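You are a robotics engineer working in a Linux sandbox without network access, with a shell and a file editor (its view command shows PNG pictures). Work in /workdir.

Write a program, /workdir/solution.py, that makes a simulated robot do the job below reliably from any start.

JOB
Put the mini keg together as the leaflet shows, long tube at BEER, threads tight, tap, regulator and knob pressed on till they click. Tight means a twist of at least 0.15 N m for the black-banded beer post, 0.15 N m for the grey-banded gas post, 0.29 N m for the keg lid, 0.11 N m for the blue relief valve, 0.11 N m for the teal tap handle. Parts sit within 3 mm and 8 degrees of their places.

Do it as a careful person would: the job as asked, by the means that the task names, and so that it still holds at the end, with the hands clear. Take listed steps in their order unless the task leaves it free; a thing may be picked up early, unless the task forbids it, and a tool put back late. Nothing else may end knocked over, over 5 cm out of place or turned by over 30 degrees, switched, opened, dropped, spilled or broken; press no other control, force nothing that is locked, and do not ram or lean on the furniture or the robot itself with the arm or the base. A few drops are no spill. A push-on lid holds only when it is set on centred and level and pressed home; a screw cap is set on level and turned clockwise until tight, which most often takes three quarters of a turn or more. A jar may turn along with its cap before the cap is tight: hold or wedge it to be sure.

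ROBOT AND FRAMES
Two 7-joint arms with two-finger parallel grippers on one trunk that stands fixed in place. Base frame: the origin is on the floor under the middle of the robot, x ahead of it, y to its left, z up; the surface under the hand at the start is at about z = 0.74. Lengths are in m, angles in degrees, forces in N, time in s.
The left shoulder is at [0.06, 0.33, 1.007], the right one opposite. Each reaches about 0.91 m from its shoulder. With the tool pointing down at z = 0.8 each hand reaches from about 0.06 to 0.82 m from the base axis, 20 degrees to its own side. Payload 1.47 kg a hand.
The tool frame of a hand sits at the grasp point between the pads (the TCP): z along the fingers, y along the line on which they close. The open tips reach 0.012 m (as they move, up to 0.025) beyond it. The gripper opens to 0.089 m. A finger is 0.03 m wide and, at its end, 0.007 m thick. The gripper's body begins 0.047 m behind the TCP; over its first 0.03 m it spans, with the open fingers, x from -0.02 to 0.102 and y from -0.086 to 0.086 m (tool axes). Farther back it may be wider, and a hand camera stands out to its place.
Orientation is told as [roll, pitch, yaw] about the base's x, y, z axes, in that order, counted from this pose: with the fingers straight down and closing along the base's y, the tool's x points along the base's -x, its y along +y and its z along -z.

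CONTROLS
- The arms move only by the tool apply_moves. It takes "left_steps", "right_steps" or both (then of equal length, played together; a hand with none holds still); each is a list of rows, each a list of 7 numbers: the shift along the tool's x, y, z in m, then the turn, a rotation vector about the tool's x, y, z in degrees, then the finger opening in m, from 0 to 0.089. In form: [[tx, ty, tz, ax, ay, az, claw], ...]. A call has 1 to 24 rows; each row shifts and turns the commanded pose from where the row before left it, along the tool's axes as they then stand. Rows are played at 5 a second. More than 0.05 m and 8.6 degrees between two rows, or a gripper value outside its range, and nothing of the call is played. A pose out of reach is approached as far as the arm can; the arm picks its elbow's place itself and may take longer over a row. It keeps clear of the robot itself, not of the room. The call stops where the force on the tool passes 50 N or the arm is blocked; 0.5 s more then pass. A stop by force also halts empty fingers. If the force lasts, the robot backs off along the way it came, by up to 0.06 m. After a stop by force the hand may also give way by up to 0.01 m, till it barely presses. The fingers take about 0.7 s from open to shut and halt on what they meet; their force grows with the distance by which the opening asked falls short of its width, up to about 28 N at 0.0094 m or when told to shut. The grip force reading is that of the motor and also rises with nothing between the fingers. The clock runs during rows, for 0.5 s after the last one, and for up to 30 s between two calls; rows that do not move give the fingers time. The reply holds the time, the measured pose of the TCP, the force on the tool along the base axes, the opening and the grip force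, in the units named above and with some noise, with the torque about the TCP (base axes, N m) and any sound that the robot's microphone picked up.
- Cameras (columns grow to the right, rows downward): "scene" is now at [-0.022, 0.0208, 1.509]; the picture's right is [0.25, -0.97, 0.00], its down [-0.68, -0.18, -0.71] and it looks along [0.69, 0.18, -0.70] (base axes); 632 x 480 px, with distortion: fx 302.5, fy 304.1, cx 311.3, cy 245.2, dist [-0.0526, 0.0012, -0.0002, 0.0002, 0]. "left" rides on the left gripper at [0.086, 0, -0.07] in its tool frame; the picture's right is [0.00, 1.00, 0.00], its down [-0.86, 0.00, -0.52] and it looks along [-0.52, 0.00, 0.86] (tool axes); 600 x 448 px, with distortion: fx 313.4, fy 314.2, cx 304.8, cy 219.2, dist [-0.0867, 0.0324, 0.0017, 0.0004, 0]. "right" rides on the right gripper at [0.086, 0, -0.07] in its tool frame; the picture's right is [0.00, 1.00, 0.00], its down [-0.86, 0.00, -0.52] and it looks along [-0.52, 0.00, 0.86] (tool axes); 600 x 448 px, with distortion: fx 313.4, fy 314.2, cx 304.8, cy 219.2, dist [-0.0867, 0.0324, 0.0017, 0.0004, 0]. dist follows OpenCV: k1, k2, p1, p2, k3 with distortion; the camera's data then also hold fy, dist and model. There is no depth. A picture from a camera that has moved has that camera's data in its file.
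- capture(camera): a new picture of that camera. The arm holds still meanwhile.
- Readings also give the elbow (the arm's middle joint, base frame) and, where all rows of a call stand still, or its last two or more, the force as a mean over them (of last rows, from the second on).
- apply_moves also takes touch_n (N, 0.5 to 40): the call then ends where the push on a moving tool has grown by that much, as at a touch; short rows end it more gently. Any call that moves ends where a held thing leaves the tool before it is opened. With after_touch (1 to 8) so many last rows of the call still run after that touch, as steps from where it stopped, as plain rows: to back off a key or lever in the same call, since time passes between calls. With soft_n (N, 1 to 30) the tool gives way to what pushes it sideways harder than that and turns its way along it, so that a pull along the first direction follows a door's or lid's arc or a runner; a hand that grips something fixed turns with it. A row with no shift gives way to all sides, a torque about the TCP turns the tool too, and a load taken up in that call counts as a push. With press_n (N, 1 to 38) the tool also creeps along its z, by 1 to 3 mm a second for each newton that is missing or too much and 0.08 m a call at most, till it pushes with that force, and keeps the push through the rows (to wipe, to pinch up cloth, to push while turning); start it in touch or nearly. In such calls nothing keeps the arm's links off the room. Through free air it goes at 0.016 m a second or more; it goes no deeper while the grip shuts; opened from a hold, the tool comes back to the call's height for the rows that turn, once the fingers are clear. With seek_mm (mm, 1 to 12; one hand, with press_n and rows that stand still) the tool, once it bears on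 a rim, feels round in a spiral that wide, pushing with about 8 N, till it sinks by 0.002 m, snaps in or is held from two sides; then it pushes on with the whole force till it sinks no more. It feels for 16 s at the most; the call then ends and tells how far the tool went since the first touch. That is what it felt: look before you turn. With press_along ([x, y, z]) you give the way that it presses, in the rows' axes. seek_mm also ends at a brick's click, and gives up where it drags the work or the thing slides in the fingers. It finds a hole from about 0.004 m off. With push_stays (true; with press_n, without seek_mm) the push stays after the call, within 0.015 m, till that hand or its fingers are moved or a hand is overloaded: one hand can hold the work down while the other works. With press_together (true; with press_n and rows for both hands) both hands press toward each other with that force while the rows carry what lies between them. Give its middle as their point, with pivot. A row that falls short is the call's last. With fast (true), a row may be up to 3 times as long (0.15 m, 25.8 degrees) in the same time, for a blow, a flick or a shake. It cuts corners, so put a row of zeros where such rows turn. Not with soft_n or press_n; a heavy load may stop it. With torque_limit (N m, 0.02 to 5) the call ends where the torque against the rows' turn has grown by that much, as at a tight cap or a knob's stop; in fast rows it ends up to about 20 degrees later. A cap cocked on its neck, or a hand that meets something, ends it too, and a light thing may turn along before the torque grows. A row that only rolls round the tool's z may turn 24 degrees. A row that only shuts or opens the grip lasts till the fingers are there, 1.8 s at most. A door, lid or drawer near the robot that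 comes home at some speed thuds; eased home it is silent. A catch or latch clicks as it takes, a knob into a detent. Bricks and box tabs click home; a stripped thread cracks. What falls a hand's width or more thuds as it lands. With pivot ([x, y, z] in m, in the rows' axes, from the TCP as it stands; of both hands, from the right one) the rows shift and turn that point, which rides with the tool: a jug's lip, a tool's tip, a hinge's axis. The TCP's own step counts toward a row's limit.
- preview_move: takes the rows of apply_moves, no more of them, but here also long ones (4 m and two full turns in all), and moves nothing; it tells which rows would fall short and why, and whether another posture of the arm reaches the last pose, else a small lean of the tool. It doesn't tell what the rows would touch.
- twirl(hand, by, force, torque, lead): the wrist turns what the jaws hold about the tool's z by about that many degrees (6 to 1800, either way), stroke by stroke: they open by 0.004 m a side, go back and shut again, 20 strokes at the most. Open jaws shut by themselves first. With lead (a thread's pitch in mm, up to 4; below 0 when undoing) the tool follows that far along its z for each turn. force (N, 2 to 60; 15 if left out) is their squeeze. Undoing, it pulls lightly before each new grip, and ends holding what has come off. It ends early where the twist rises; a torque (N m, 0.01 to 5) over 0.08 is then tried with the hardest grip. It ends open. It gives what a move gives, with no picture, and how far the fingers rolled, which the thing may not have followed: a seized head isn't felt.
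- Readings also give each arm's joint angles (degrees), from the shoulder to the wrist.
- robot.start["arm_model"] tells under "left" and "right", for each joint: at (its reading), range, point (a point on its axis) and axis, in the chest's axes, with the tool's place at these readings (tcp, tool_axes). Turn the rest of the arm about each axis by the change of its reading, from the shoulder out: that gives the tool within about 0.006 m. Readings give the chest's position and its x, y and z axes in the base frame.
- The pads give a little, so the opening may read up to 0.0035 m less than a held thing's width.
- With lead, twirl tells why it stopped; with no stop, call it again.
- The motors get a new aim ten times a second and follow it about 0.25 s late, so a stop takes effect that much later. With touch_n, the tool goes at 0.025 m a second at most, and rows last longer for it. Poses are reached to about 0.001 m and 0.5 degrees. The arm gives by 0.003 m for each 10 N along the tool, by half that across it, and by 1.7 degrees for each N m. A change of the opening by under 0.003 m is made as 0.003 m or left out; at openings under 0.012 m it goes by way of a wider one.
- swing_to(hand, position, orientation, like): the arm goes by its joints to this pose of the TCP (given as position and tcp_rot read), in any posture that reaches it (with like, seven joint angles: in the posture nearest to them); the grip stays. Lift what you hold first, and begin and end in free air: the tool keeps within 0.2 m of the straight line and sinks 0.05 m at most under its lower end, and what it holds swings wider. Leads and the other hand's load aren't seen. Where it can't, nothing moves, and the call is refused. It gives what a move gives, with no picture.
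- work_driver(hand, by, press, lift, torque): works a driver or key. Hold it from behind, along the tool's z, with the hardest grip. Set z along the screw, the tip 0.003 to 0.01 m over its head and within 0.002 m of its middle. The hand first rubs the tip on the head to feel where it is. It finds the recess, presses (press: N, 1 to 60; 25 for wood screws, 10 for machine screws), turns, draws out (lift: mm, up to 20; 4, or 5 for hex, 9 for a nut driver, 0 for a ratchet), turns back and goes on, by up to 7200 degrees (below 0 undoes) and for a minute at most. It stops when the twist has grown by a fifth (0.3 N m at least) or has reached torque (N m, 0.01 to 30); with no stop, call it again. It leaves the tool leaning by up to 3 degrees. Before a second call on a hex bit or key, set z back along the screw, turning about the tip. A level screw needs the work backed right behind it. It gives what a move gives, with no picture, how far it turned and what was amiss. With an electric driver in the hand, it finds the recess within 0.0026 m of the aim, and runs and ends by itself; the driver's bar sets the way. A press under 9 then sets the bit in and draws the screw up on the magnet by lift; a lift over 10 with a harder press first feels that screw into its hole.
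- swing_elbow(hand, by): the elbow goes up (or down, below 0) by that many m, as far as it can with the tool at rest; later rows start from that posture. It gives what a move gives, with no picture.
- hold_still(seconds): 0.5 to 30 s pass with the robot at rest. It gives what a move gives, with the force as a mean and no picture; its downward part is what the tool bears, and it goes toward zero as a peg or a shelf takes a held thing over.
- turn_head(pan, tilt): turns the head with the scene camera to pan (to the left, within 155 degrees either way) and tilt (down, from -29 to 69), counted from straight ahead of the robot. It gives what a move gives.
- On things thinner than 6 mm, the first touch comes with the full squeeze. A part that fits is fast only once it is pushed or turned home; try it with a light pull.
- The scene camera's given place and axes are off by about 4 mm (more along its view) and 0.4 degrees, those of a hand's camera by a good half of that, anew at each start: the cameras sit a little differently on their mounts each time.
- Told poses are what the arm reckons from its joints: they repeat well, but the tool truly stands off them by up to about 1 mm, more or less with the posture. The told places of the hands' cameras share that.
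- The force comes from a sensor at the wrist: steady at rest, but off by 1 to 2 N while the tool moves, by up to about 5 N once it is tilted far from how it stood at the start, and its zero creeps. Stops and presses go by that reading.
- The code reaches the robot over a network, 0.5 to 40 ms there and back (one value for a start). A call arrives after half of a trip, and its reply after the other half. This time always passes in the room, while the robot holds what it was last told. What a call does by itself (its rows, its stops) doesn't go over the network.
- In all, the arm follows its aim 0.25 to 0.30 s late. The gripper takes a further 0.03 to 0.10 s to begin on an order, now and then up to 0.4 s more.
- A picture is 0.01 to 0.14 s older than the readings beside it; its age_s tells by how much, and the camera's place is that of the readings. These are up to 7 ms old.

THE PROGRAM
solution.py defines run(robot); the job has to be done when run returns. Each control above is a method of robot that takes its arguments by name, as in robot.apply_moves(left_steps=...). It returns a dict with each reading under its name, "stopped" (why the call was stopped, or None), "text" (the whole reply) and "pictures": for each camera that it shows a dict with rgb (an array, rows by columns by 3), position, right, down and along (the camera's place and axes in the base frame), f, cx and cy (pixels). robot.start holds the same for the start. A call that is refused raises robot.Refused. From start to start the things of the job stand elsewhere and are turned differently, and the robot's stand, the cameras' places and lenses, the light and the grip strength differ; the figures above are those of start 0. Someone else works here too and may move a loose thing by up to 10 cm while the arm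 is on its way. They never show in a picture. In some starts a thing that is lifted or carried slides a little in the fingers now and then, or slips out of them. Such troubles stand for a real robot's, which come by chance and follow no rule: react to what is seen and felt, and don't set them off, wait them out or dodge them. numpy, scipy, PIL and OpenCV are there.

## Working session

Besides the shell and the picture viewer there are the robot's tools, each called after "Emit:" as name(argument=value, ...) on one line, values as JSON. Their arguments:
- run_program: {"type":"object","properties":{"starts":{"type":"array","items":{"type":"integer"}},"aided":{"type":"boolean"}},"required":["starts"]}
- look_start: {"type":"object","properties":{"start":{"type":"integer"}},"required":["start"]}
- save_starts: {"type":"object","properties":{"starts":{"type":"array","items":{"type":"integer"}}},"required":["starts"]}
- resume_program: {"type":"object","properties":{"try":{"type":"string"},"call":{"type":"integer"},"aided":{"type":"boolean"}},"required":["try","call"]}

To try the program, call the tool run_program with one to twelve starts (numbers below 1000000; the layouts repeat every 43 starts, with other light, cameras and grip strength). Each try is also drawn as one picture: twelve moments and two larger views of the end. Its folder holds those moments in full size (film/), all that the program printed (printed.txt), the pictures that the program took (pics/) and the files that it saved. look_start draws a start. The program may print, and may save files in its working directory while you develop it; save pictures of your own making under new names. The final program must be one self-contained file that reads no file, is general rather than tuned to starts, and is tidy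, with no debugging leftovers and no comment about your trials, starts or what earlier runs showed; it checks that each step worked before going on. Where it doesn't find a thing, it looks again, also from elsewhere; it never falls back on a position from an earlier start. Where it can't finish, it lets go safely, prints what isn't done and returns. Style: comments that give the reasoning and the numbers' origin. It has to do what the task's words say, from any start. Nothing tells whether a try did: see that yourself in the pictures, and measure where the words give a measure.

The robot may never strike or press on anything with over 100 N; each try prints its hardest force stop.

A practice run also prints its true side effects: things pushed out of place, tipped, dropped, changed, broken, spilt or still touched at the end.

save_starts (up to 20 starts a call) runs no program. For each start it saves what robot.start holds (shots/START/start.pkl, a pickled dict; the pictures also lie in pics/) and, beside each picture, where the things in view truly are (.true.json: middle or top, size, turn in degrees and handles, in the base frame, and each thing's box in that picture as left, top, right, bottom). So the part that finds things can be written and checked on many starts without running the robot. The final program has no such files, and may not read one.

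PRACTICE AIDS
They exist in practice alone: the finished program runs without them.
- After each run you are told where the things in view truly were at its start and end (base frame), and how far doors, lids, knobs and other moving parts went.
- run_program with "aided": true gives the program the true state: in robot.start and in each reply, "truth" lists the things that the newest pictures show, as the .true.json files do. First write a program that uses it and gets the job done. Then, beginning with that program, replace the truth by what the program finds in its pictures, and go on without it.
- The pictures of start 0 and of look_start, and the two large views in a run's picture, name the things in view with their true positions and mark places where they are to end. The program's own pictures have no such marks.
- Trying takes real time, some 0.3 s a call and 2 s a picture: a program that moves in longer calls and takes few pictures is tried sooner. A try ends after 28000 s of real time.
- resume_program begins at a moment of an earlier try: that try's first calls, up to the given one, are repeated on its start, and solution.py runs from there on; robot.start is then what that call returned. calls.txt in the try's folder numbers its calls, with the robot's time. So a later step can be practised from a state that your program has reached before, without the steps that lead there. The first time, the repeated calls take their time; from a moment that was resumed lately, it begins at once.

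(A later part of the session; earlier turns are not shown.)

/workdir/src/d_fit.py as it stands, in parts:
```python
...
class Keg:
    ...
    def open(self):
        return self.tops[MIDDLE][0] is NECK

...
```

Emit:
run_program(starts=[600,604,608,612,616,620,624,628,632,636], aided=false)

```text
start 600: the program ran to its end; ended at 917 s after 502 calls; force stops 1, the hardest at 50 N; side effects: none; picture: runs/051_start600/film.png
truly, at the start (base frame, m): long dip tube middle [0.675, 0.252, 0.82], turned -101.0 degrees; poppet middle [0.657, 0.158, 0.772], turned -101.0 degrees; short dip tube middle [0.745, 0.108, 0.759], turned -52.0 degrees; poppet middle [0.647, 0.111, 0.772], turned -101.0 degrees; lid gasket middle [0.837, 0.174, 0.743], turned -24.0 degrees; black-banded beer post middle [0.573, 0.18, 0.76], turned -45.0 degrees; black beer tap middle [0.616, -0.224, 0.772], turned -30.0 degrees; grey-banded gas post middle [0.612, 0.332, 0.76], turned 53.0 degrees; grey gas regulator middle [0.69, -0.301, 0.772], turned 89.0 degrees; keg lid middle [0.407, -0.329, 0.749], turned 88.0 degrees; blue relief valve middle [0.424, 0.016, 0.75], turned 173.0 degrees; teal tap handle middle [0.485, -0.35, 0.767], turned 150.0 degrees; yellow pressure knob middle [0.634, -0.358, 0.747], turned -111.0 degrees; mini keg middle [0.6, -0.05, 0.843], turned -90.0 degrees; tube stand middle [0.661, 0.181, 0.754], turned -101.0 degrees; valve rest middle [0.57, -0.32, 0.745], turned -90.0 degrees
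truly, at the end (base frame, m): poppet middle [0.605, -0.136, 0.921], turned -116.0 degrees; lid gasket middle [0.618, -0.069, 0.903], turned -36.0 degrees; black-banded beer post middle [0.604, -0.135, 0.92], turned -60.0 degrees; black beer tap middle [0.588, -0.132, 0.959], turned -103.0 degrees; grey-banded gas post middle [0.635, -0.003, 0.92], turned 59.0 degrees; grey gas regulator middle [0.63, -0.001, 0.958], turned -107.0 degrees; keg lid middle [0.619, -0.069, 0.915], turned 129.0 degrees; blue relief valve middle [0.619, -0.069, 0.929], turned 172.0 degrees; teal tap handle middle [0.604, -0.135, 1.006], turned 150.0 degrees; yellow pressure knob middle [0.635, -0.003, 0.986], turned -58.0 degrees; blue hose plug middle [0.411, 0.549, 0.748], turned 0.0 degrees; knurled bonnet middle [0.46, -0.65, 0.75], turned 90.0 degrees; worn washer middle [0.46, -0.55, 0.744], turned -90.0 degrees; blue hose plug middle [0.479, 0.549, 0.748], turned 0.0 degrees; blue gas hose middle [0.445, 0.459, 0.744]; red hose plug middle [0.526, 0.549, 0.748], turned 0.0 degrees
gasket: the fingers shut to 0 mm
gasket: the fingers shut to 0 mm

start 604: the program ran to its end; ended at 743 s after 391 calls; force stops 0; side effects: none; picture: runs/051_start604/film.png
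truly, at the start (base frame, m): long dip tube middle [0.696, 0.306, 0.82], turned -101.0 degrees; poppet middle [0.678, 0.212, 0.772], turned -101.0 degrees; short dip tube middle [0.667, 0.102, 0.759], turned -91.0 degrees; poppet middle [0.669, 0.165, 0.772], turned -101.0 degrees; lid gasket middle [0.562, 0.207, 0.743], turned -52.0 degrees; black-banded beer post middle [0.814, 0.259, 0.76], turned 111.0 degrees; black beer tap middle [0.754, -0.206, 0.772], turned 123.0 degrees; grey-banded gas post middle [0.554, 0.106, 0.76], turned 50.0 degrees; grey gas regulator middle [0.711, -0.399, 0.772], turned -54.0 degrees; keg lid middle [0.621, -0.209, 0.749], turned -111.0 degrees; blue relief valve middle [0.48, 0.003, 0.75], turned 71.0 degrees; teal tap handle middle [0.457, -0.095, 0.767], turned -50.0 degrees; yellow pressure knob middle [0.527, -0.414, 0.747], turned 106.0 degrees; mini keg middle [0.65, -0.05, 0.843], turned -90.0 degrees; valve rest middle [0.62, -0.32, 0.745], turned -90.0 degrees; tube stand middle [0.683, 0.235, 0.754], turned -101.0 degrees
truly, at the end (base frame, m): lid gasket middle [0.65, -0.056, 0.903], turned -53.0 degrees; black-banded beer post middle [0.647, -0.124, 0.92], turned 121.0 degrees; black beer tap middle [0.631, -0.124, 0.959], turned -93.0 degrees; grey-banded gas post middle [0.652, 0.012, 0.92], turned 68.0 degrees; grey gas regulator middle [0.647, 0.012, 0.958], turned -92.0 degrees; keg lid middle [0.649, -0.056, 0.915], turned 70.0 degrees; blue relief valve middle [0.649, -0.056, 0.929], turned 88.0 degrees; teal tap handle middle [0.647, -0.124, 1.006], turned -45.0 degrees; yellow pressure knob middle [0.652, 0.012, 0.986], turned 66.0 degrees; blue hose plug middle [0.461, 0.549, 0.748], turned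 0.0 degrees; knurled bonnet middle [0.51, -0.65, 0.75], turned 90.0 degrees; worn washer middle [0.51, -0.55, 0.744], turned -90.0 degrees; blue hose plug middle [0.529, 0.549, 0.748], turned 0.0 degrees; blue gas hose middle [0.495, 0.459, 0.744]; red hose plug middle [0.576, 0.549, 0.748], turned 0.0 degrees; new washer middle [0.61, -0.55, 0.756], turned -90.0 degrees
knob: it is no longer where it was

start 608: the program ran to its end; ended at 663 s after 362 calls; force stops 0; side effects: none; picture: runs/051_start608/film.png
truly, at the start (base frame, m): long dip tube middle [0.539, 0.307, 0.82], turned -87.0 degrees; poppet middle [0.544, 0.211, 0.772], turned -87.0 degrees; short dip tube middle [0.692, 0.247, 0.759], turned 64.0 degrees; poppet middle [0.546, 0.163, 0.772], turned -87.0 degrees; lid gasket middle [0.623, 0.404, 0.743], turned -72.0 degrees; black-banded beer post middle [0.431, 0.2, 0.76], turned -57.0 degrees; black beer tap middle [0.465, -0.156, 0.772], turned 144.0 degrees; grey-banded gas post middle [0.469, 0.346, 0.76], turned -79.0 degrees; grey gas regulator middle [0.575, -0.29, 0.772], turned 1.0 degrees; keg lid middle [0.658, -0.21, 0.749], turned 1.0 degrees; blue relief valve middle [0.556, -0.166, 0.75], turned 55.0 degrees; teal tap handle middle [0.737, -0.248, 0.767], turned -173.0 degrees; yellow pressure knob middle [0.381, -0.235, 0.747], turned 34.0 degrees; mini keg middle [0.55, 0.0, 0.843], turned -90.0 degrees; tube stand middle [0.542, 0.235, 0.754], turned -87.0 degrees; valve rest middle [0.52, -0.27, 0.745], turned -90.0 degrees
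truly, at the end (base frame, m): poppet middle [0.549, -0.071, 0.921], turned -94.0 degrees; lid gasket middle [0.551, -0.003, 0.903], turned -74.0 degrees; black-banded beer post middle [0.548, -0.071, 0.92], turned -39.0 degrees; black beer tap middle [0.532, -0.07, 0.959], turned -92.0 degrees; grey-banded gas post middle [0.553, 0.065, 0.92], turned 4.0 degrees; grey gas regulator middle [0.549, 0.065, 0.958], turned -93.0 degrees; keg lid middle [0.551, -0.003, 0.915], turned 22.0 degrees; blue relief valve middle [0.551, -0.003, 0.929], turned 172.0 degrees; teal tap handle middle [0.548, -0.071, 1.006], turned -102.0 degrees; yellow pressure knob middle [0.553, 0.065, 0.986], turned 157.0 degrees; blue hose plug middle [0.361, 0.598, 0.748], turned 0.0 degrees; knurled bonnet middle [0.41, -0.6, 0.75], turned 90.0 degrees; blue hose plug middle [0.429, 0.598, 0.748], turned 0.0 degrees; blue gas hose middle [0.395, 0.509, 0.744]; worn washer middle [0.41, -0.5, 0.744], turned -90.0 degrees; red hose plug middle [0.476, 0.598, 0.748], turned 0.0 degrees

start 612: the program ran to its end; ended at 690 s after 367 calls; force stops 0; side effects: none; picture: runs/051_start612/film.png
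truly, at the start (base frame, m): long dip tube middle [0.664, 0.342, 0.82], turned -87.0 degrees; poppet middle [0.669, 0.246, 0.772], turned -87.0 degrees; short dip tube middle [0.713, 0.133, 0.759], turned -67.0 degrees; poppet middle [0.672, 0.198, 0.772], turned -87.0 degrees; lid gasket middle [0.444, 0.218, 0.743], turned -75.0 degrees; black-banded beer post middle [0.443, 0.328, 0.76], turned 31.0 degrees; black beer tap middle [0.707, -0.106, 0.772], turned -166.0 degrees; grey-banded gas post middle [0.592, 0.277, 0.76], turned 31.0 degrees; grey gas regulator middle [0.709, -0.201, 0.772], turned 141.0 degrees; keg lid middle [0.372, 0.052, 0.749], turned 160.0 degrees; blue relief valve middle [0.72, 0.016, 0.75], turned -37.0 degrees; teal tap handle middle [0.522, -0.274, 0.767], turned 59.0 degrees; yellow pressure knob middle [0.367, -0.272, 0.747], turned -74.0 degrees; mini keg middle [0.55, 0.05, 0.843], turned -90.0 degrees; valve rest middle [0.52, -0.22, 0.745], turned -90.0 degrees; tube stand middle [0.668, 0.27, 0.754], turned -87.0 degrees
truly, at the end (base frame, m): poppet middle [0.534, 0.111, 0.921], turned -83.0 degrees; poppet middle [0.526, -0.024, 0.921], turned -91.0 degrees; lid gasket middle [0.53, 0.044, 0.903], turned -75.0 degrees; black-banded beer post middle [0.526, -0.024, 0.92], turned 59.0 degrees; black beer tap middle [0.51, -0.022, 0.959], turned -94.0 degrees; grey-banded gas post middle [0.534, 0.112, 0.92], turned 129.0 degrees; grey gas regulator middle [0.529, 0.112, 0.958], turned -93.0 degrees; keg lid middle [0.53, 0.044, 0.915], turned 172.0 degrees; blue relief valve middle [0.53, 0.044, 0.929], turned 117.0 degrees; teal tap handle middle [0.526, -0.024, 1.006], turned 70.0 degrees; yellow pressure knob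 middle [0.534, 0.112, 0.986], turned -154.0 degrees; knurled bonnet middle [0.41, -0.55, 0.75], turned 90.0 degrees; blue hose plug middle [0.361, 0.649, 0.748], turned 0.0 degrees; blue gas hose middle [0.395, 0.559, 0.744]; blue hose plug middle [0.429, 0.649, 0.748], turned 0.0 degrees; worn washer middle [0.41, -0.45, 0.744], turned -90.0 degrees

start 616: the program ran to its end; ended at 702 s after 378 calls; force stops 0; side effects: none; picture: runs/051_start616/film.png
truly, at the start (base frame, m): long dip tube middle [0.587, 0.328, 0.82], turned -83.0 degrees; poppet middle [0.598, 0.232, 0.772], turned -83.0 degrees; short dip tube middle [0.692, 0.116, 0.759], turned -83.0 degrees; poppet middle [0.604, 0.185, 0.772], turned -83.0 degrees; lid gasket middle [0.341, 0.116, 0.743], turned -62.0 degrees; black-banded beer post middle [0.717, 0.289, 0.76], turned -95.0 degrees; black beer tap middle [0.637, -0.17, 0.772], turned 125.0 degrees; grey-banded gas post middle [0.479, 0.225, 0.76], turned -138.0 degrees; grey gas regulator middle [0.671, -0.253, 0.772], turned -4.0 degrees; keg lid middle [0.588, -0.285, 0.749], turned -3.0 degrees; blue relief valve middle [0.401, -0.086, 0.75], turned 3.0 degrees; teal tap handle middle [0.521, -0.216, 0.767], turned -141.0 degrees; yellow pressure knob middle [0.411, -0.217, 0.747], turned 26.0 degrees; mini keg middle [0.55, 0.0, 0.843], turned -90.0 degrees; valve rest middle [0.52, -0.27, 0.745], turned -90.0 degrees; tube stand middle [0.596, 0.256, 0.754], turned -83.0 degrees
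truly, at the end (base frame, m): poppet middle [0.549, -0.068, 0.921], turned -85.0 degrees; poppet middle [0.55, 0.068, 0.921], turned -85.0 degrees; lid gasket middle [0.55, 0.0, 0.903], turned -153.0 degrees; black-banded beer post middle [0.548, -0.068, 0.92], turned -92.0 degrees; black beer tap middle [0.532, -0.068, 0.959], turned -92.0 degrees; grey-banded gas post middle [0.55, 0.068, 0.92], turned -107.0 degrees; grey gas regulator middle [0.546, 0.068, 0.958], turned -91.0 degrees; keg lid middle [0.549, 0.0, 0.915], turned 43.0 degrees; blue relief valve middle [0.549, 0.0, 0.929], turned 120.0 degrees; teal tap handle middle [0.548, -0.068, 1.006], turned -123.0 degrees; yellow pressure knob middle [0.55, 0.068, 0.986], turned -31.0 degrees; blue hose plug middle [0.361, 0.599, 0.748], turned 0.0 degrees; knurled bonnet middle [0.41, -0.6, 0.75], turned 90.0 degrees; blue hose plug middle [0.429, 0.599, 0.748], turned 0.0 degrees; blue gas hose middle [0.395, 0.509, 0.744]; worn washer middle [0.41, -0.5, 0.744], turned -90.0 degrees

start 620: the program ran to its end; ended at 756 s after 405 calls; force stops 0; side effects: none; picture: runs/051_start620/film.png
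truly, at the start (base frame, m): long dip tube middle [0.617, 0.272, 0.82], turned -86.0 degrees; poppet middle [0.624, 0.176, 0.772], turned -86.0 degrees; short dip tube middle [0.701, 0.109, 0.759], turned -76.0 degrees; poppet middle [0.627, 0.128, 0.772], turned -86.0 degrees; lid gasket middle [0.386, 0.062, 0.743], turned 78.0 degrees; black-banded beer post middle [0.5, 0.124, 0.76], turned -180.0 degrees; black beer tap middle [0.601, -0.195, 0.772], turned 79.0 degrees; grey-banded gas post middle [0.439, 0.319, 0.76], turned -66.0 degrees; grey gas regulator middle [0.717, -0.301, 0.772], turned -46.0 degrees; blue relief valve middle [0.749, -0.14, 0.75], turned 21.0 degrees; teal tap handle middle [0.563, -0.256, 0.767], turned 66.0 degrees; yellow pressure knob middle [0.444, -0.208, 0.747], turned -66.0 degrees; mini keg middle [0.55, -0.05, 0.843], turned -90.0 degrees; valve rest middle [0.52, -0.32, 0.745], turned -90.0 degrees
truly, at the end (base frame, m): long dip tube middle [0.54, -0.114, 0.844], turned -71.0 degrees; poppet middle [0.522, 0.02, 0.921], turned -79.0 degrees; poppet middle [0.539, -0.114, 0.921], turned -79.0 degrees; lid gasket middle [0.53, -0.047, 0.903], turned 85.0 degrees; black-banded beer post middle [0.539, -0.114, 0.92], turned -162.0 degrees; black beer tap middle [0.523, -0.117, 0.959], turned -82.0 degrees; grey-banded gas post middle [0.522, 0.021, 0.92], turned 13.0 degrees; grey gas regulator middle [0.517, 0.02, 0.958], turned -82.0 degrees; keg lid middle [0.53, -0.047, 0.915], turned -77.0 degrees; blue relief valve middle [0.53, -0.047, 0.929], turned -92.0 degrees; teal tap handle middle [0.539, -0.114, 1.006], turned 79.0 degrees; yellow pressure knob middle [0.522, 0.021, 0.986], turned -42.0 degrees;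 blue hose plug middle [0.361, 0.549, 0.748], turned 0.0 degrees; knurled bonnet middle [0.41, -0.65, 0.75], turned 90.0 degrees; blue hose plug middle [0.429, 0.549, 0.748], turned 0.0 degrees; worn washer middle [0.41, -0.55, 0.744], turned -90.0 degrees

start 624: the program ran to its end; ended at 718 s after 407 calls; force stops 0; side effects: none; picture: runs/051_start624/film.png
truly, at the start (base frame, m): long dip tube middle [0.649, 0.346, 0.82], turned -96.0 degrees; poppet middle [0.639, 0.25, 0.772], turned -96.0 degrees; short dip tube middle [0.518, 0.177, 0.759], turned -155.0 degrees; poppet middle [0.634, 0.203, 0.772], turned -96.0 degrees; lid gasket middle [0.454, 0.25, 0.743], turned -76.0 degrees; black-banded beer post middle [0.624, -0.091, 0.76], turned 123.0 degrees; black beer tap middle [0.596, -0.153, 0.772], turned 81.0 degrees; grey-banded gas post middle [0.485, 0.338, 0.76], turned -14.0 degrees; grey gas regulator middle [0.588, -0.312, 0.772], turned -113.0 degrees; keg lid middle [0.387, -0.132, 0.749], turned 60.0 degrees; blue relief valve middle [0.418, -0.297, 0.75], turned -79.0 degrees; teal tap handle middle [0.356, 0.007, 0.767], turned 50.0 degrees; yellow pressure knob middle [0.589, -0.216, 0.747], turned 89.0 degrees; mini keg middle [0.55, 0.05, 0.843], turned -90.0 degrees; valve rest middle [0.52, -0.22, 0.745], turned -90.0 degrees; tube stand middle [0.641, 0.274, 0.754], turned -96.0 degrees
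truly, at the end (base frame, m): poppet middle [0.552, 0.116, 0.921], turned -97.0 degrees; poppet middle [0.55, -0.018, 0.921], turned -97.0 degrees; lid gasket middle [0.551, 0.049, 0.903], turned -76.0 degrees; black-banded beer post middle [0.55, -0.019, 0.92], turned -79.0 degrees; black beer tap middle [0.533, -0.018, 0.959], turned -92.0 degrees; grey-banded gas post middle [0.552, 0.117, 0.92], turned 9.0 degrees; grey gas regulator middle [0.547, 0.117, 0.958], turned -91.0 degrees; keg lid middle [0.551, 0.049, 0.915], turned 142.0 degrees; blue relief valve middle [0.551, 0.049, 0.929], turned -20.0 degrees; teal tap handle middle [0.55, -0.019, 1.006], turned 60.0 degrees; yellow pressure knob middle [0.552, 0.117, 0.986], turned 111.0 degrees; knurled bonnet middle [0.41, -0.55, 0.75], turned 90.0 degrees; blue hose plug middle [0.361, 0.649, 0.748], turned 0.0 degrees; blue gas hose middle [0.395, 0.559, 0.744]; blue hose plug middle [0.429, 0.649, 0.748], turned 0.0 degrees; red hose plug middle [0.476, 0.649, 0.748], turned 0.0 degrees

start 628: the program ran to its end; ended at 879 s after 472 calls; force stops 0; side effects: none; picture: runs/051_start628/film.png
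truly, at the start (base frame, m): long dip tube middle [0.651, 0.32, 0.82], turned -89.0 degrees; poppet middle [0.653, 0.224, 0.772], turned -89.0 degrees; short dip tube middle [0.733, 0.294, 0.759], turned 166.0 degrees; poppet middle [0.654, 0.176, 0.772], turned -89.0 degrees; lid gasket middle [0.54, 0.238, 0.743], turned 159.0 degrees; black-banded beer post middle [0.528, -0.157, 0.76], turned -54.0 degrees; black beer tap middle [0.773, -0.154, 0.772], turned 78.0 degrees; grey-banded gas post middle [0.508, 0.094, 0.76], turned 35.0 degrees; grey gas regulator middle [0.691, -0.173, 0.772], turned 141.0 degrees; keg lid middle [0.791, -0.363, 0.749], turned 4.0 degrees; blue relief valve middle [0.68, -0.301, 0.75], turned 96.0 degrees; teal tap handle middle [0.58, -0.196, 0.767], turned -159.0 degrees; yellow pressure knob middle [0.505, -0.378, 0.747], turned 83.0 degrees; valve rest middle [0.62, -0.27, 0.745], turned -90.0 degrees; mini keg middle [0.65, 0.0, 0.843], turned -90.0 degrees
truly, at the end (base frame, m): poppet middle [0.652, -0.079, 0.921], turned -81.0 degrees; lid gasket middle [0.654, -0.012, 0.903], turned 156.0 degrees; black-banded beer post middle [0.652, -0.079, 0.92], turned -54.0 degrees; black beer tap middle [0.636, -0.078, 0.959], turned -94.0 degrees; grey-banded gas post middle [0.659, 0.057, 0.92], turned 30.0 degrees; grey gas regulator middle [0.654, 0.057, 0.958], turned -93.0 degrees; keg lid middle [0.655, -0.011, 0.915], turned 55.0 degrees; blue relief valve middle [0.655, -0.011, 0.929], turned 101.0 degrees; teal tap handle middle [0.652, -0.079, 1.006], turned -103.0 degrees; yellow pressure knob middle [0.659, 0.057, 0.986], turned 29.0 degrees; blue hose plug middle [0.461, 0.599, 0.748], turned 0.0 degrees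; knurled bonnet middle [0.51, -0.6, 0.75], turned 90.0 degrees; blue gas hose middle [0.495, 0.509, 0.744]; blue hose plug middle [0.529, 0.599, 0.748], turned 0.0 degrees; worn washer middle [0.51, -0.5, 0.744], turned -90.0 degrees; red hose plug middle [0.576, 0.599, 0.748], turned 0.0 degrees

start 632: the program ran to its end; ended at 698 s after 368 calls; force stops 0; side effects: none; picture: runs/051_start632/film.png
truly, at the start (base frame, m): long dip tube middle [0.605, 0.448, 0.82], turned -93.0 degrees; poppet middle [0.6, 0.352, 0.772], turned -93.0 degrees; short dip tube middle [0.772, 0.348, 0.759], turned -50.0 degrees; poppet middle [0.597, 0.304, 0.772], turned -93.0 degrees; lid gasket middle [0.695, 0.377, 0.743], turned 11.0 degrees; black-banded beer post middle [0.457, 0.478, 0.76], turned 135.0 degrees; black beer tap middle [0.617, -0.202, 0.772], turned -80.0 degrees; grey-banded gas post middle [0.394, 0.224, 0.76], turned 125.0 degrees; grey gas regulator middle [0.622, -0.279, 0.772], turned -122.0 degrees; keg lid middle [0.378, 0.054, 0.749], turned -40.0 degrees; blue relief valve middle [0.532, -0.078, 0.75], turned -107.0 degrees; teal tap handle middle [0.705, -0.037, 0.767], turned -163.0 degrees; yellow pressure knob middle [0.373, -0.218, 0.747], turned -148.0 degrees; mini keg middle [0.55, 0.1, 0.843], turned -90.0 degrees; valve rest middle [0.52, -0.17, 0.745], turned -90.0 degrees; tube stand middle [0.601, 0.376, 0.754], turned -93.0 degrees
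truly, at the end (base frame, m): poppet middle [0.552, 0.034, 0.921], turned -91.0 degrees; poppet middle [0.548, 0.169, 0.921], turned -92.0 degrees; black-banded beer post middle [0.552, 0.033, 0.92], turned 146.0 degrees; black beer tap middle [0.536, 0.033, 0.959], turned -91.0 degrees; grey-banded gas post middle [0.548, 0.169, 0.92], turned -144.0 degrees; grey gas regulator middle [0.544, 0.169, 0.958], turned -89.0 degrees; keg lid middle [0.55, 0.101, 0.915], turned 111.0 degrees; blue relief valve middle [0.55, 0.101, 0.929], turned -61.0 degrees; teal tap handle middle [0.552, 0.033, 1.006], turned -155.0 degrees; yellow pressure knob middle [0.548, 0.169, 0.986], turned 126.0 degrees; blue gas hose middle [0.395, 0.609, 0.744]; knurled bonnet middle [0.41, -0.5, 0.75], turned 90.0 degrees; blue hose plug middle [0.361, 0.699, 0.748], turned 0.0 degrees; blue hose plug middle [0.429, 0.699, 0.748], turned 0.0 degrees; red hose plug middle [0.476, 0.699, 0.748], turned 0.0 degrees; red gas hose middle [0.51, 0.609, 0.744]

start 636: the program ran to its end; ended at 796 s after 432 calls; force stops 0; side effects: none; picture: runs/051_start636/film.png
truly, at the start (base frame, m): long dip tube middle [0.63, 0.312, 0.82], turned -90.0 degrees; poppet middle [0.63, 0.216, 0.772], turned -90.0 degrees; short dip tube middle [0.552, 0.299, 0.759], turned 77.0 degrees; poppet middle [0.63, 0.168, 0.772], turned -90.0 degrees; lid gasket middle [0.437, 0.238, 0.743], turned 96.0 degrees; black-banded beer post middle [0.71, -0.025, 0.76], turned -38.0 degrees; black beer tap middle [0.684, -0.15, 0.772], turned -81.0 degrees; grey-banded gas post middle [0.722, 0.198, 0.76], turned 155.0 degrees; grey gas regulator middle [0.621, -0.256, 0.772],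 turned 3.0 degrees; keg lid middle [0.67, -0.362, 0.749], turned -145.0 degrees; blue relief valve middle [0.572, -0.209, 0.75], turned -82.0 degrees; teal tap handle middle [0.527, -0.163, 0.767], turned -156.0 degrees; yellow pressure knob middle [0.443, -0.337, 0.747], turned 52.0 degrees; valve rest middle [0.52, -0.27, 0.745], turned -90.0 degrees; mini keg middle [0.55, 0.0, 0.843], turned -90.0 degrees; worn washer middle [0.41, -0.5, 0.744], turned -90.0 degrees
truly, at the end (base frame, m): poppet middle [0.53, -0.065, 0.921], turned -91.0 degrees; lid gasket middle [0.529, 0.003, 0.903], turned 119.0 degrees; black-banded beer post middle [0.53, -0.066, 0.92], turned -169.0 degrees; black beer tap middle [0.513, -0.066, 0.959], turned -91.0 degrees; grey-banded gas post middle [0.529, 0.07, 0.92], turned -152.0 degrees; grey gas regulator middle [0.524, 0.07, 0.958], turned -89.0 degrees; keg lid middle [0.529, 0.002, 0.915], turned -153.0 degrees; blue relief valve middle [0.529, 0.002, 0.929], turned -5.0 degrees; teal tap handle middle [0.53, -0.066, 1.006], turned -35.0 degrees; yellow pressure knob middle [0.529, 0.07, 0.986], turned 30.0 degrees; blue hose plug middle [0.361, 0.599, 0.748], turned 0.0 degrees; knurled bonnet middle [0.41, -0.6, 0.75], turned 90.0 degrees; blue hose plug middle [0.429, 0.599, 0.748], turned 0.0 degrees; blue gas hose middle [0.395, 0.509, 0.744]; worn washer middle [0.41, -0.5, 0.744], turned -90.0 degrees; red hose plug middle [0.476, 0.599, 0.748], turned 0.0 degrees
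gas post: it is no longer where it was
```

```bash
cd /workdir; grep -v "s apply_moves$\|s capture$" runs/051_start600/calls.txt | head -20; ls runs/051_start600/pics | grep png | tr '\n' ' '; echo; grep capture runs/051_start600/calls.txt | tr '\n' ';'; echo; python - <<'E'
from PIL import Image, ImageDraw
import glob,os
fs=sorted(glob.glob('runs/051_start632/pics/*.png'))
fs=fs[-30:-14]
W=Image.new('RGB',(450*4,336*4))
for i,f in enumerate(fs):
    im=Image.open(f).resize((450,336)); ImageDraw.Draw(im).text((3,3),os.path.basename(f),fill=(255,255,0)); W.paste(im,((i%4)*450,(i//4)*336))
W.save('tmp/m.png')
E
```

```text
3 8.5 s turn_head
211 379.8 s swing_elbow
222 408.8 s swing_elbow
231 425.6 s swing_elbow
253 455.0 s swing_elbow
259 462.7 s swing_elbow
270 491.2 s swing_elbow
282 516.5 s swing_to
291 526.4 s swing_elbow
295 533.8 s swing_elbow
302 545.8 s swing_elbow
317 572.2 s swing_elbow
450 814.3 s swing_elbow
000_left.png 000_right.png 000_scene.png 005_scene.png 007_right.png 010_right.png 012_right.png 014_right.png 017_right.png 019_right.png 021_right.png 025_left.png 028_left.png 030_left.png 033_left.png 035_left.png 037_left.png 040_left.png 043_left.png 049_left.png 060_left.png 062_left.png 068_left.png 078_left.png 081_left.png 087_left.png 096_left.png 098_left.png 104_left.png 113_left.png 115_left.png 121_left.png 135_left.png 161_left.png 165_right.png 170_right.png 182_right.png 205_right.png 208_left.png 215_left.png 217_left.png 219_left.png 221_left.png 223_left.png 226_right.png 228_right.png 231_right.png 233_right.png 235_right.png 237_right.png 239_right.png 241_right.png 246_left.png 248_left.png 250_left.png 252_left.png 255_left.png 258_left.png 264_left.png 268_left.png 270_left.png 272_left.png 274_left.png 277_right.png 279_right.png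 281_right.png 283_right.png 286_right.png 288_right.png 291_right.png 293_right.png 297_left.png 299_left.png 301_left.png 303_left.png 306_left.png 309_left.png 322_left.png 324_left.png 326_left.png 328_left.png 332_right.png 335_right.png 337_right.png 339_right.png 344_left.png 349_left.png 355_left.png 360_right.png 365_right.png 376_right.png 407_right.png 409_right.png 414_right.png 445_right.png 447_right.png 453_right.png 463_right.png 465_right.png 471_right.png 480_right.png 483_right.png 488_right.png 498_right.png 500_right.png 533_right.png 535_right.png 540_right.png 549_right.png 
4 8.5 s capture;6 12.2 s capture;8 15.6 s capture;10 18.2 s capture;12 20.5 s capture;14 22.3 s capture;16 23.9 s capture;18 25.7 s capture;21 32.3 s capture;23 35.8 s capture;25 38.5 s capture;27 40.8 s capture;29 42.6 s capture;31 44.2 s capture;33 46.0 s capture;35 78.4 s capture;40 88.1 s capture;49 104.2 s capture;51 109.1 s capture;56 117.0 s capture;64 127.3 s capture;66 131.8 s capture;71 140.6 s capture;79 149.7 s capture;81 154.3 s capture;86 161.5 s capture;94 170.4 s capture;96 175.5 s capture;101 184.8 s capture;113 210.1 s capture;136 245.4 s capture;139 254.7 s capture;144 263.9 s capture;154 285.6 s capture;175 321.3 s capture;178 330.1 s capture;184 341.8 s capture;186 346.2 s capture;188 348.0 s capture;190 349.4 s capture;192 351.2 s capture;195 357.7 s capture;197 359.5 s capture;199 361.1 s capture;201 362.9 s capture;203 370.2 s capture;205 372.0 s capture;207 374.0 s capture;209 376.0 s capture;213 383.5 s capture;215 385.3 s capture;217 387.1 s capture;219 389.1 s capture;221 405.4 s capture;224 411.9 s capture;230 423.2 s capture;233 428.9 s capture;235 430.7 s capture;237 432.1 s capture;239 433.9 s capture;242 440.2 s capture;244 442.0 s capture;246 443.4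 s capture;248 445.3 s capture;250 452.1 s capture;252 453.9 s capture;255 456.7 s capture;257 458.7 s capture;261 466.4 s capture;263 468.2 s capture;265 470.2 s capture;267 472.2 s capture;269 487.6 s capture;272 494.3 s capture;284 520.1 s capture;286 521.9 s capture;288 523.5 s capture;290 525.3 s capture;294 532.6 s capture;297 535.3 s capture;299 536.7 s capture;301 538.5 s capture;305 552.2 s capture;310 560.0 s capture;316 569.6 s capture;320 579.1 s capture;325 587.9 s capture;335 611.6 s capture;365 656.6 s capture;367 661.1 s capture;372 668.8 s capture;401 719.1 s capture;403 724.3 s capture;409 740.3 s capture;418 755.8 s capture;420 761.8 s capture;426 774.6 s capture;435 787.9 s capture;437 792.4 s capture;442 801.1 s capture;452 819.5 s capture;454 824.0 s capture;485 884.3 s capture;487 890.0 s capture;492 899.9 s capture;501 913.0 s capture;
```

View /workdir/tmp/m.png

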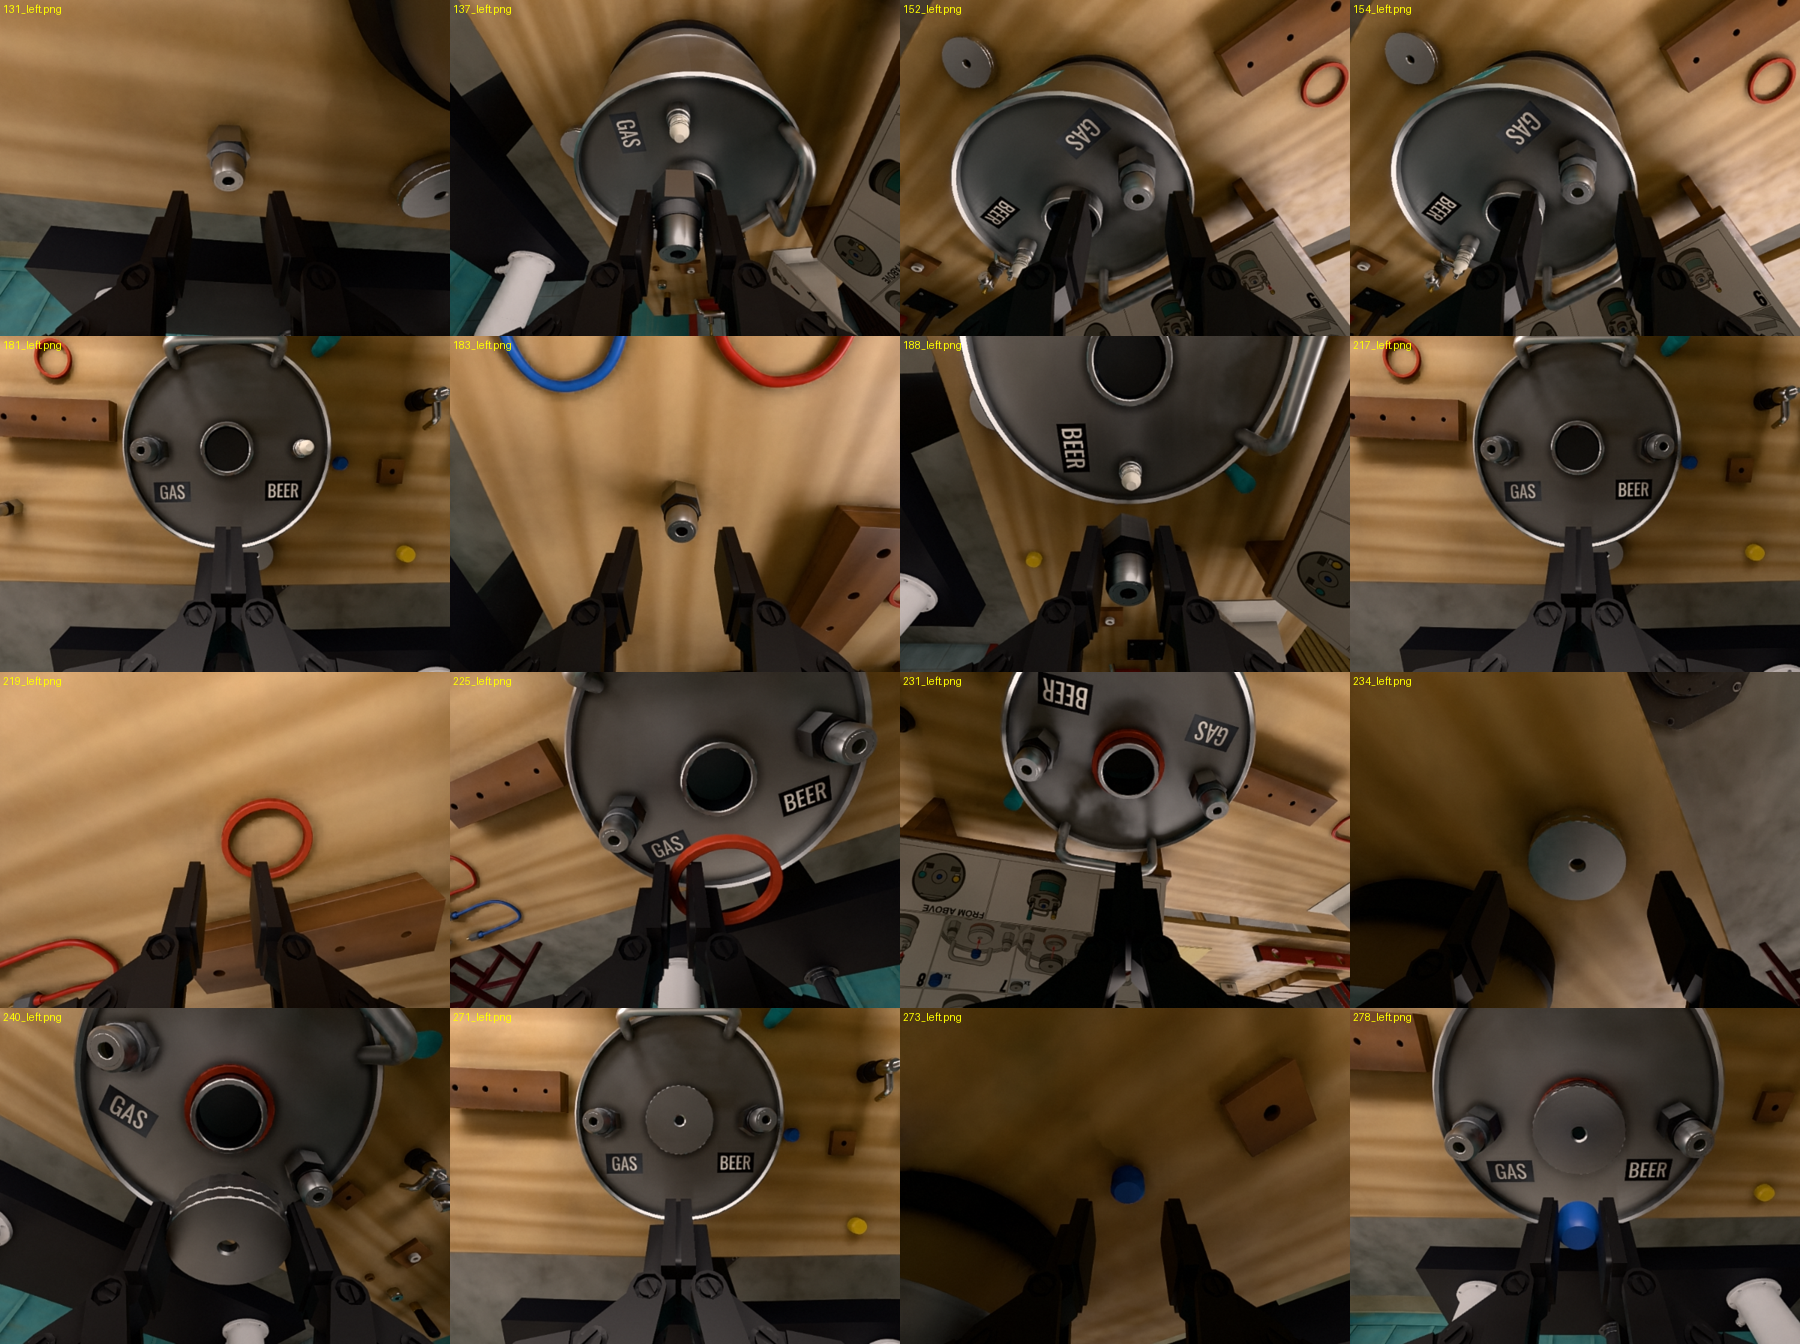

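View /workdir/runs/051_start600/film.png

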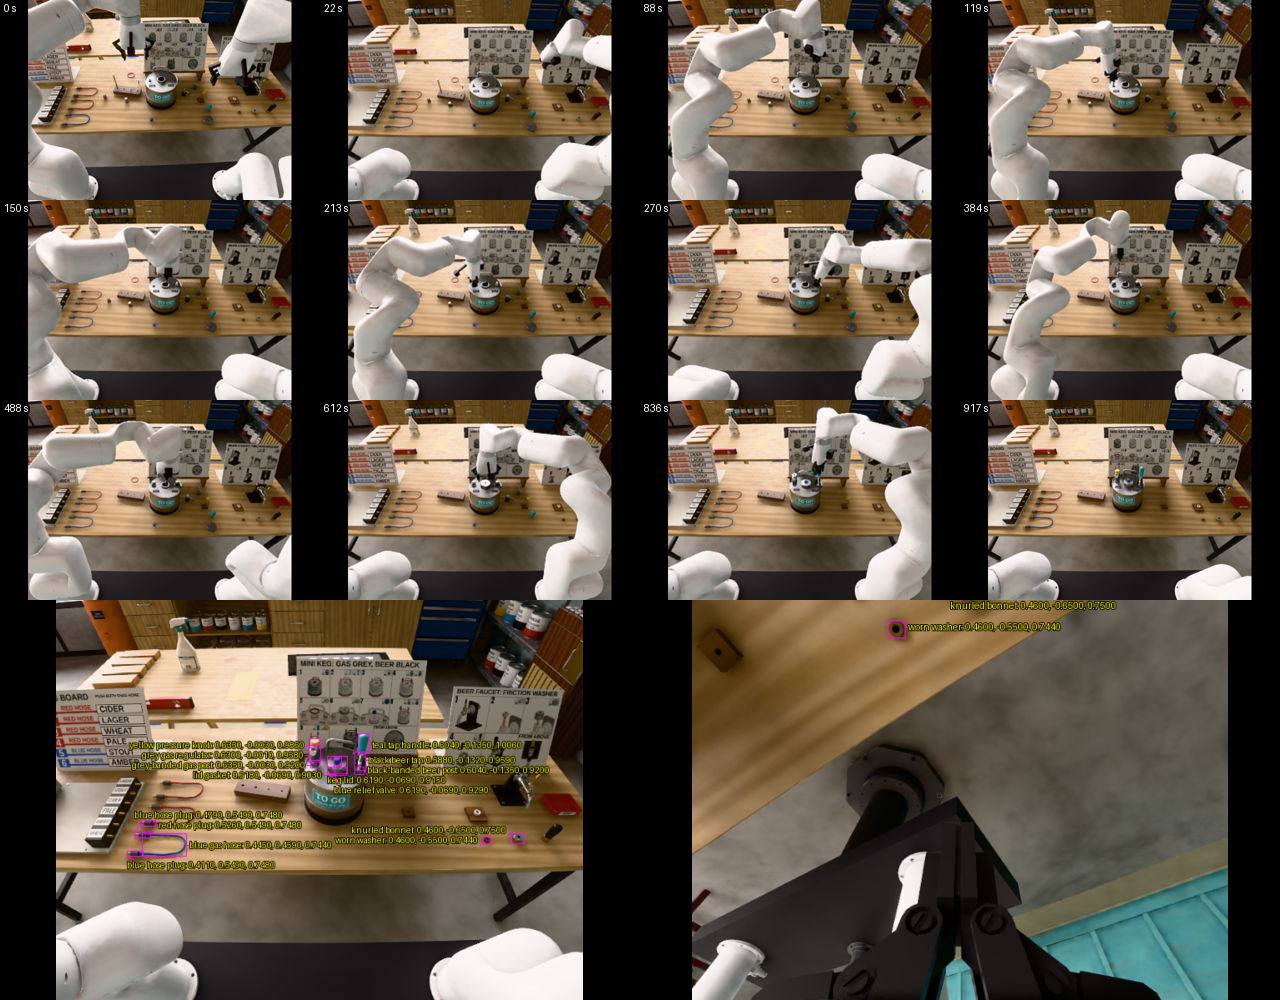

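```bash
cd /workdir; grep -il "stop\|force" runs/051_start600/calls.txt runs/051_start600/printed.txt; cmp solution.py runs/051_start600/solution.py && echo "solution.py is the file that was run"; python - <<'E'
from PIL import Image, ImageDraw
import glob,os
S=[600,604,608,612,616,620,624,628,632,636]
W=Image.new('RGB',(400*5,298*4))
for i,s in enumerate(S):
    fs=[f for f in sorted(glob.glob('runs/051_start%d/pics/*.png'%s)) if not os.path.basename(f).startswith('000')]
    caps=[l.split() for l in open('runs/051_start%d/calls.txt'%s) if 'capture' in l]
    # the long tube's picture over the keg is the first one that follows a grasp (a run of 4 or more calls)
    k=next(j for j in range(15,len(caps)) if int(caps[j][0])-int(caps[j-1][0])>=4)
    for row,f in ((0,fs[k]),(1,fs[-1])):
        im=Image.open(f).resize((400,298)); ImageDraw.Draw(im).text((3,3),'%d %s'%(s,os.path.basename(f)),fill=(255,255,0)); W.paste(im,((i%5)*400,((i//5)*2+row)*298))
W.save('tmp/m.png')
E
```

```text
solution.py is the file that was run
```

View /workdir/tmp/m.png

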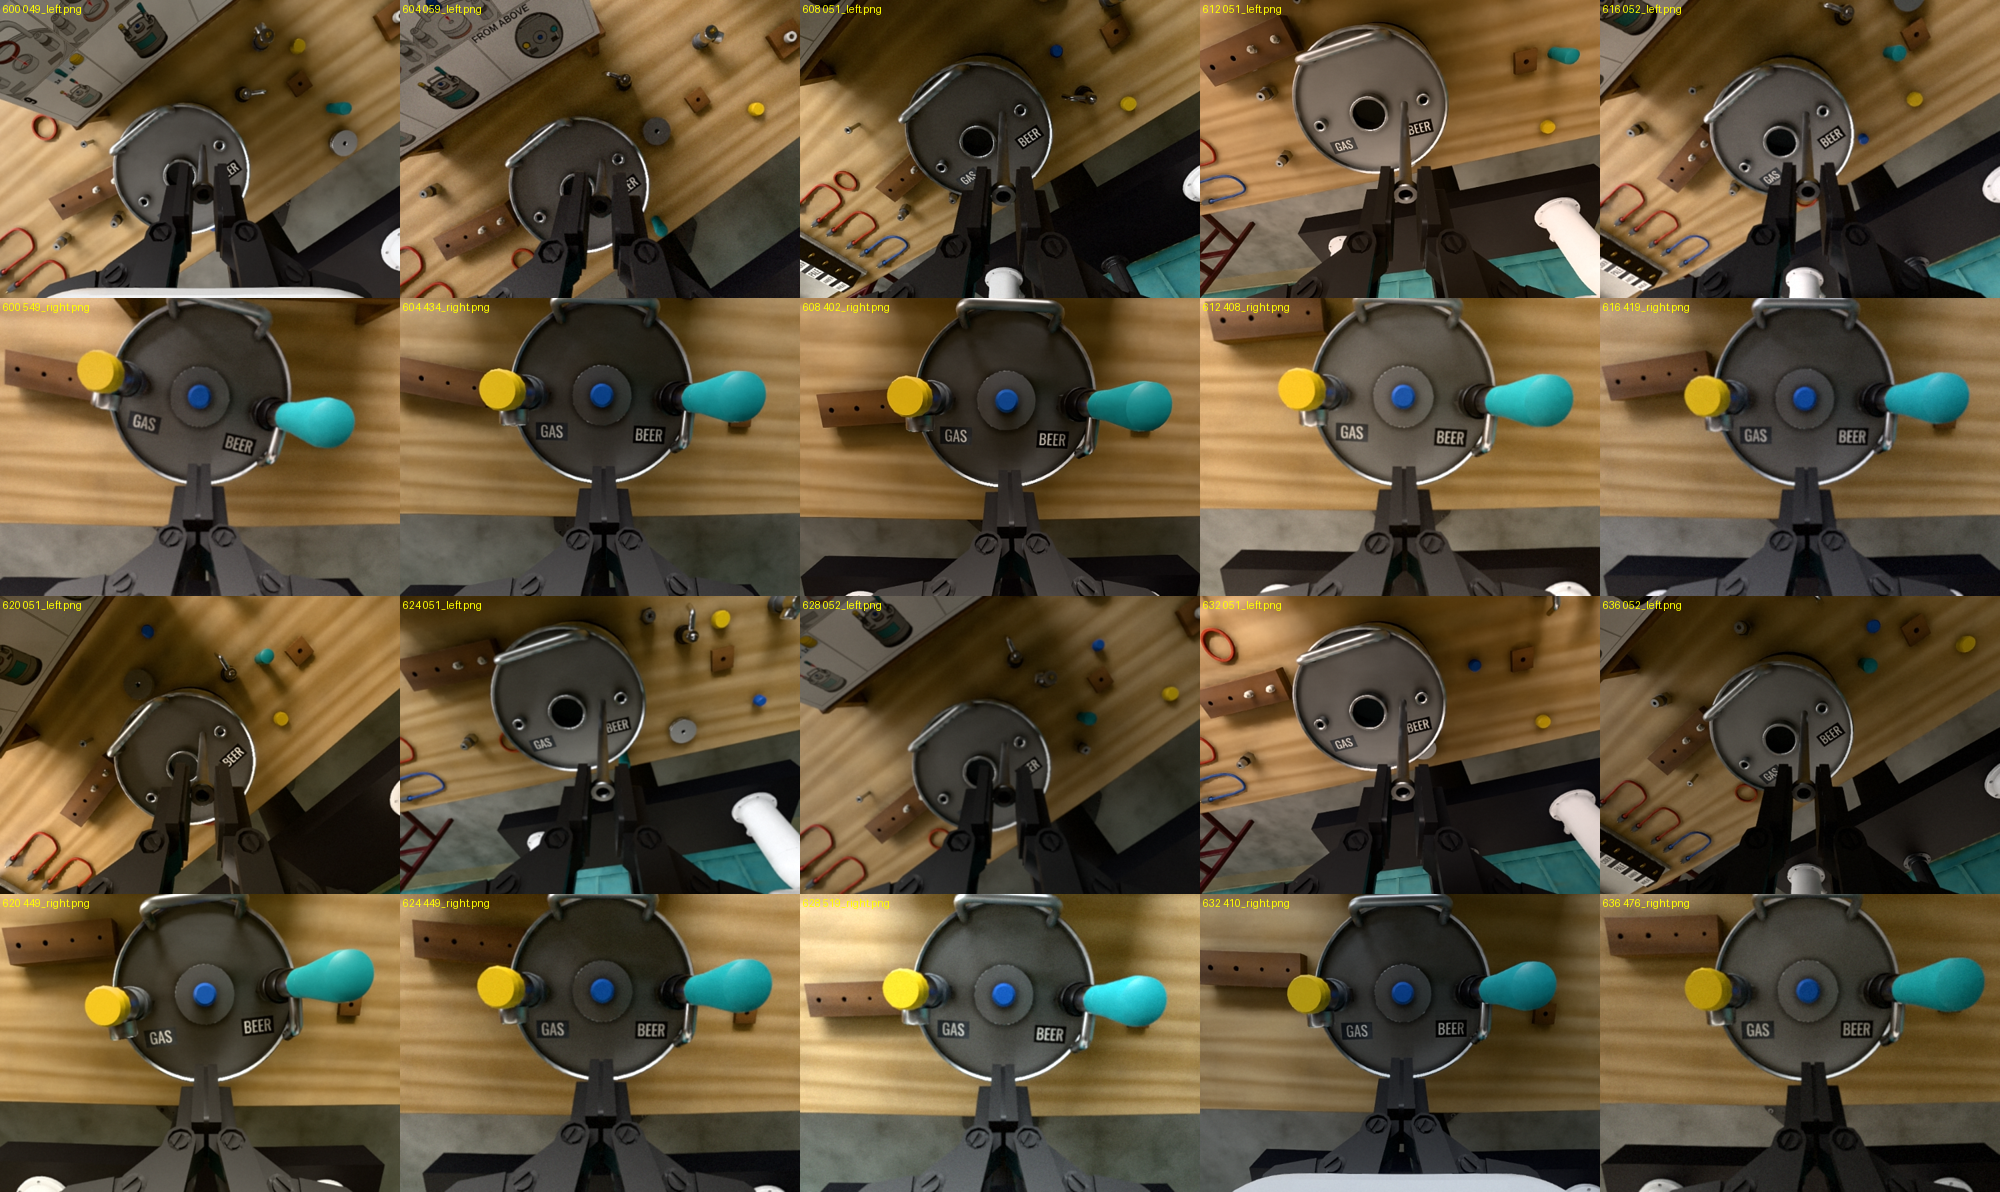

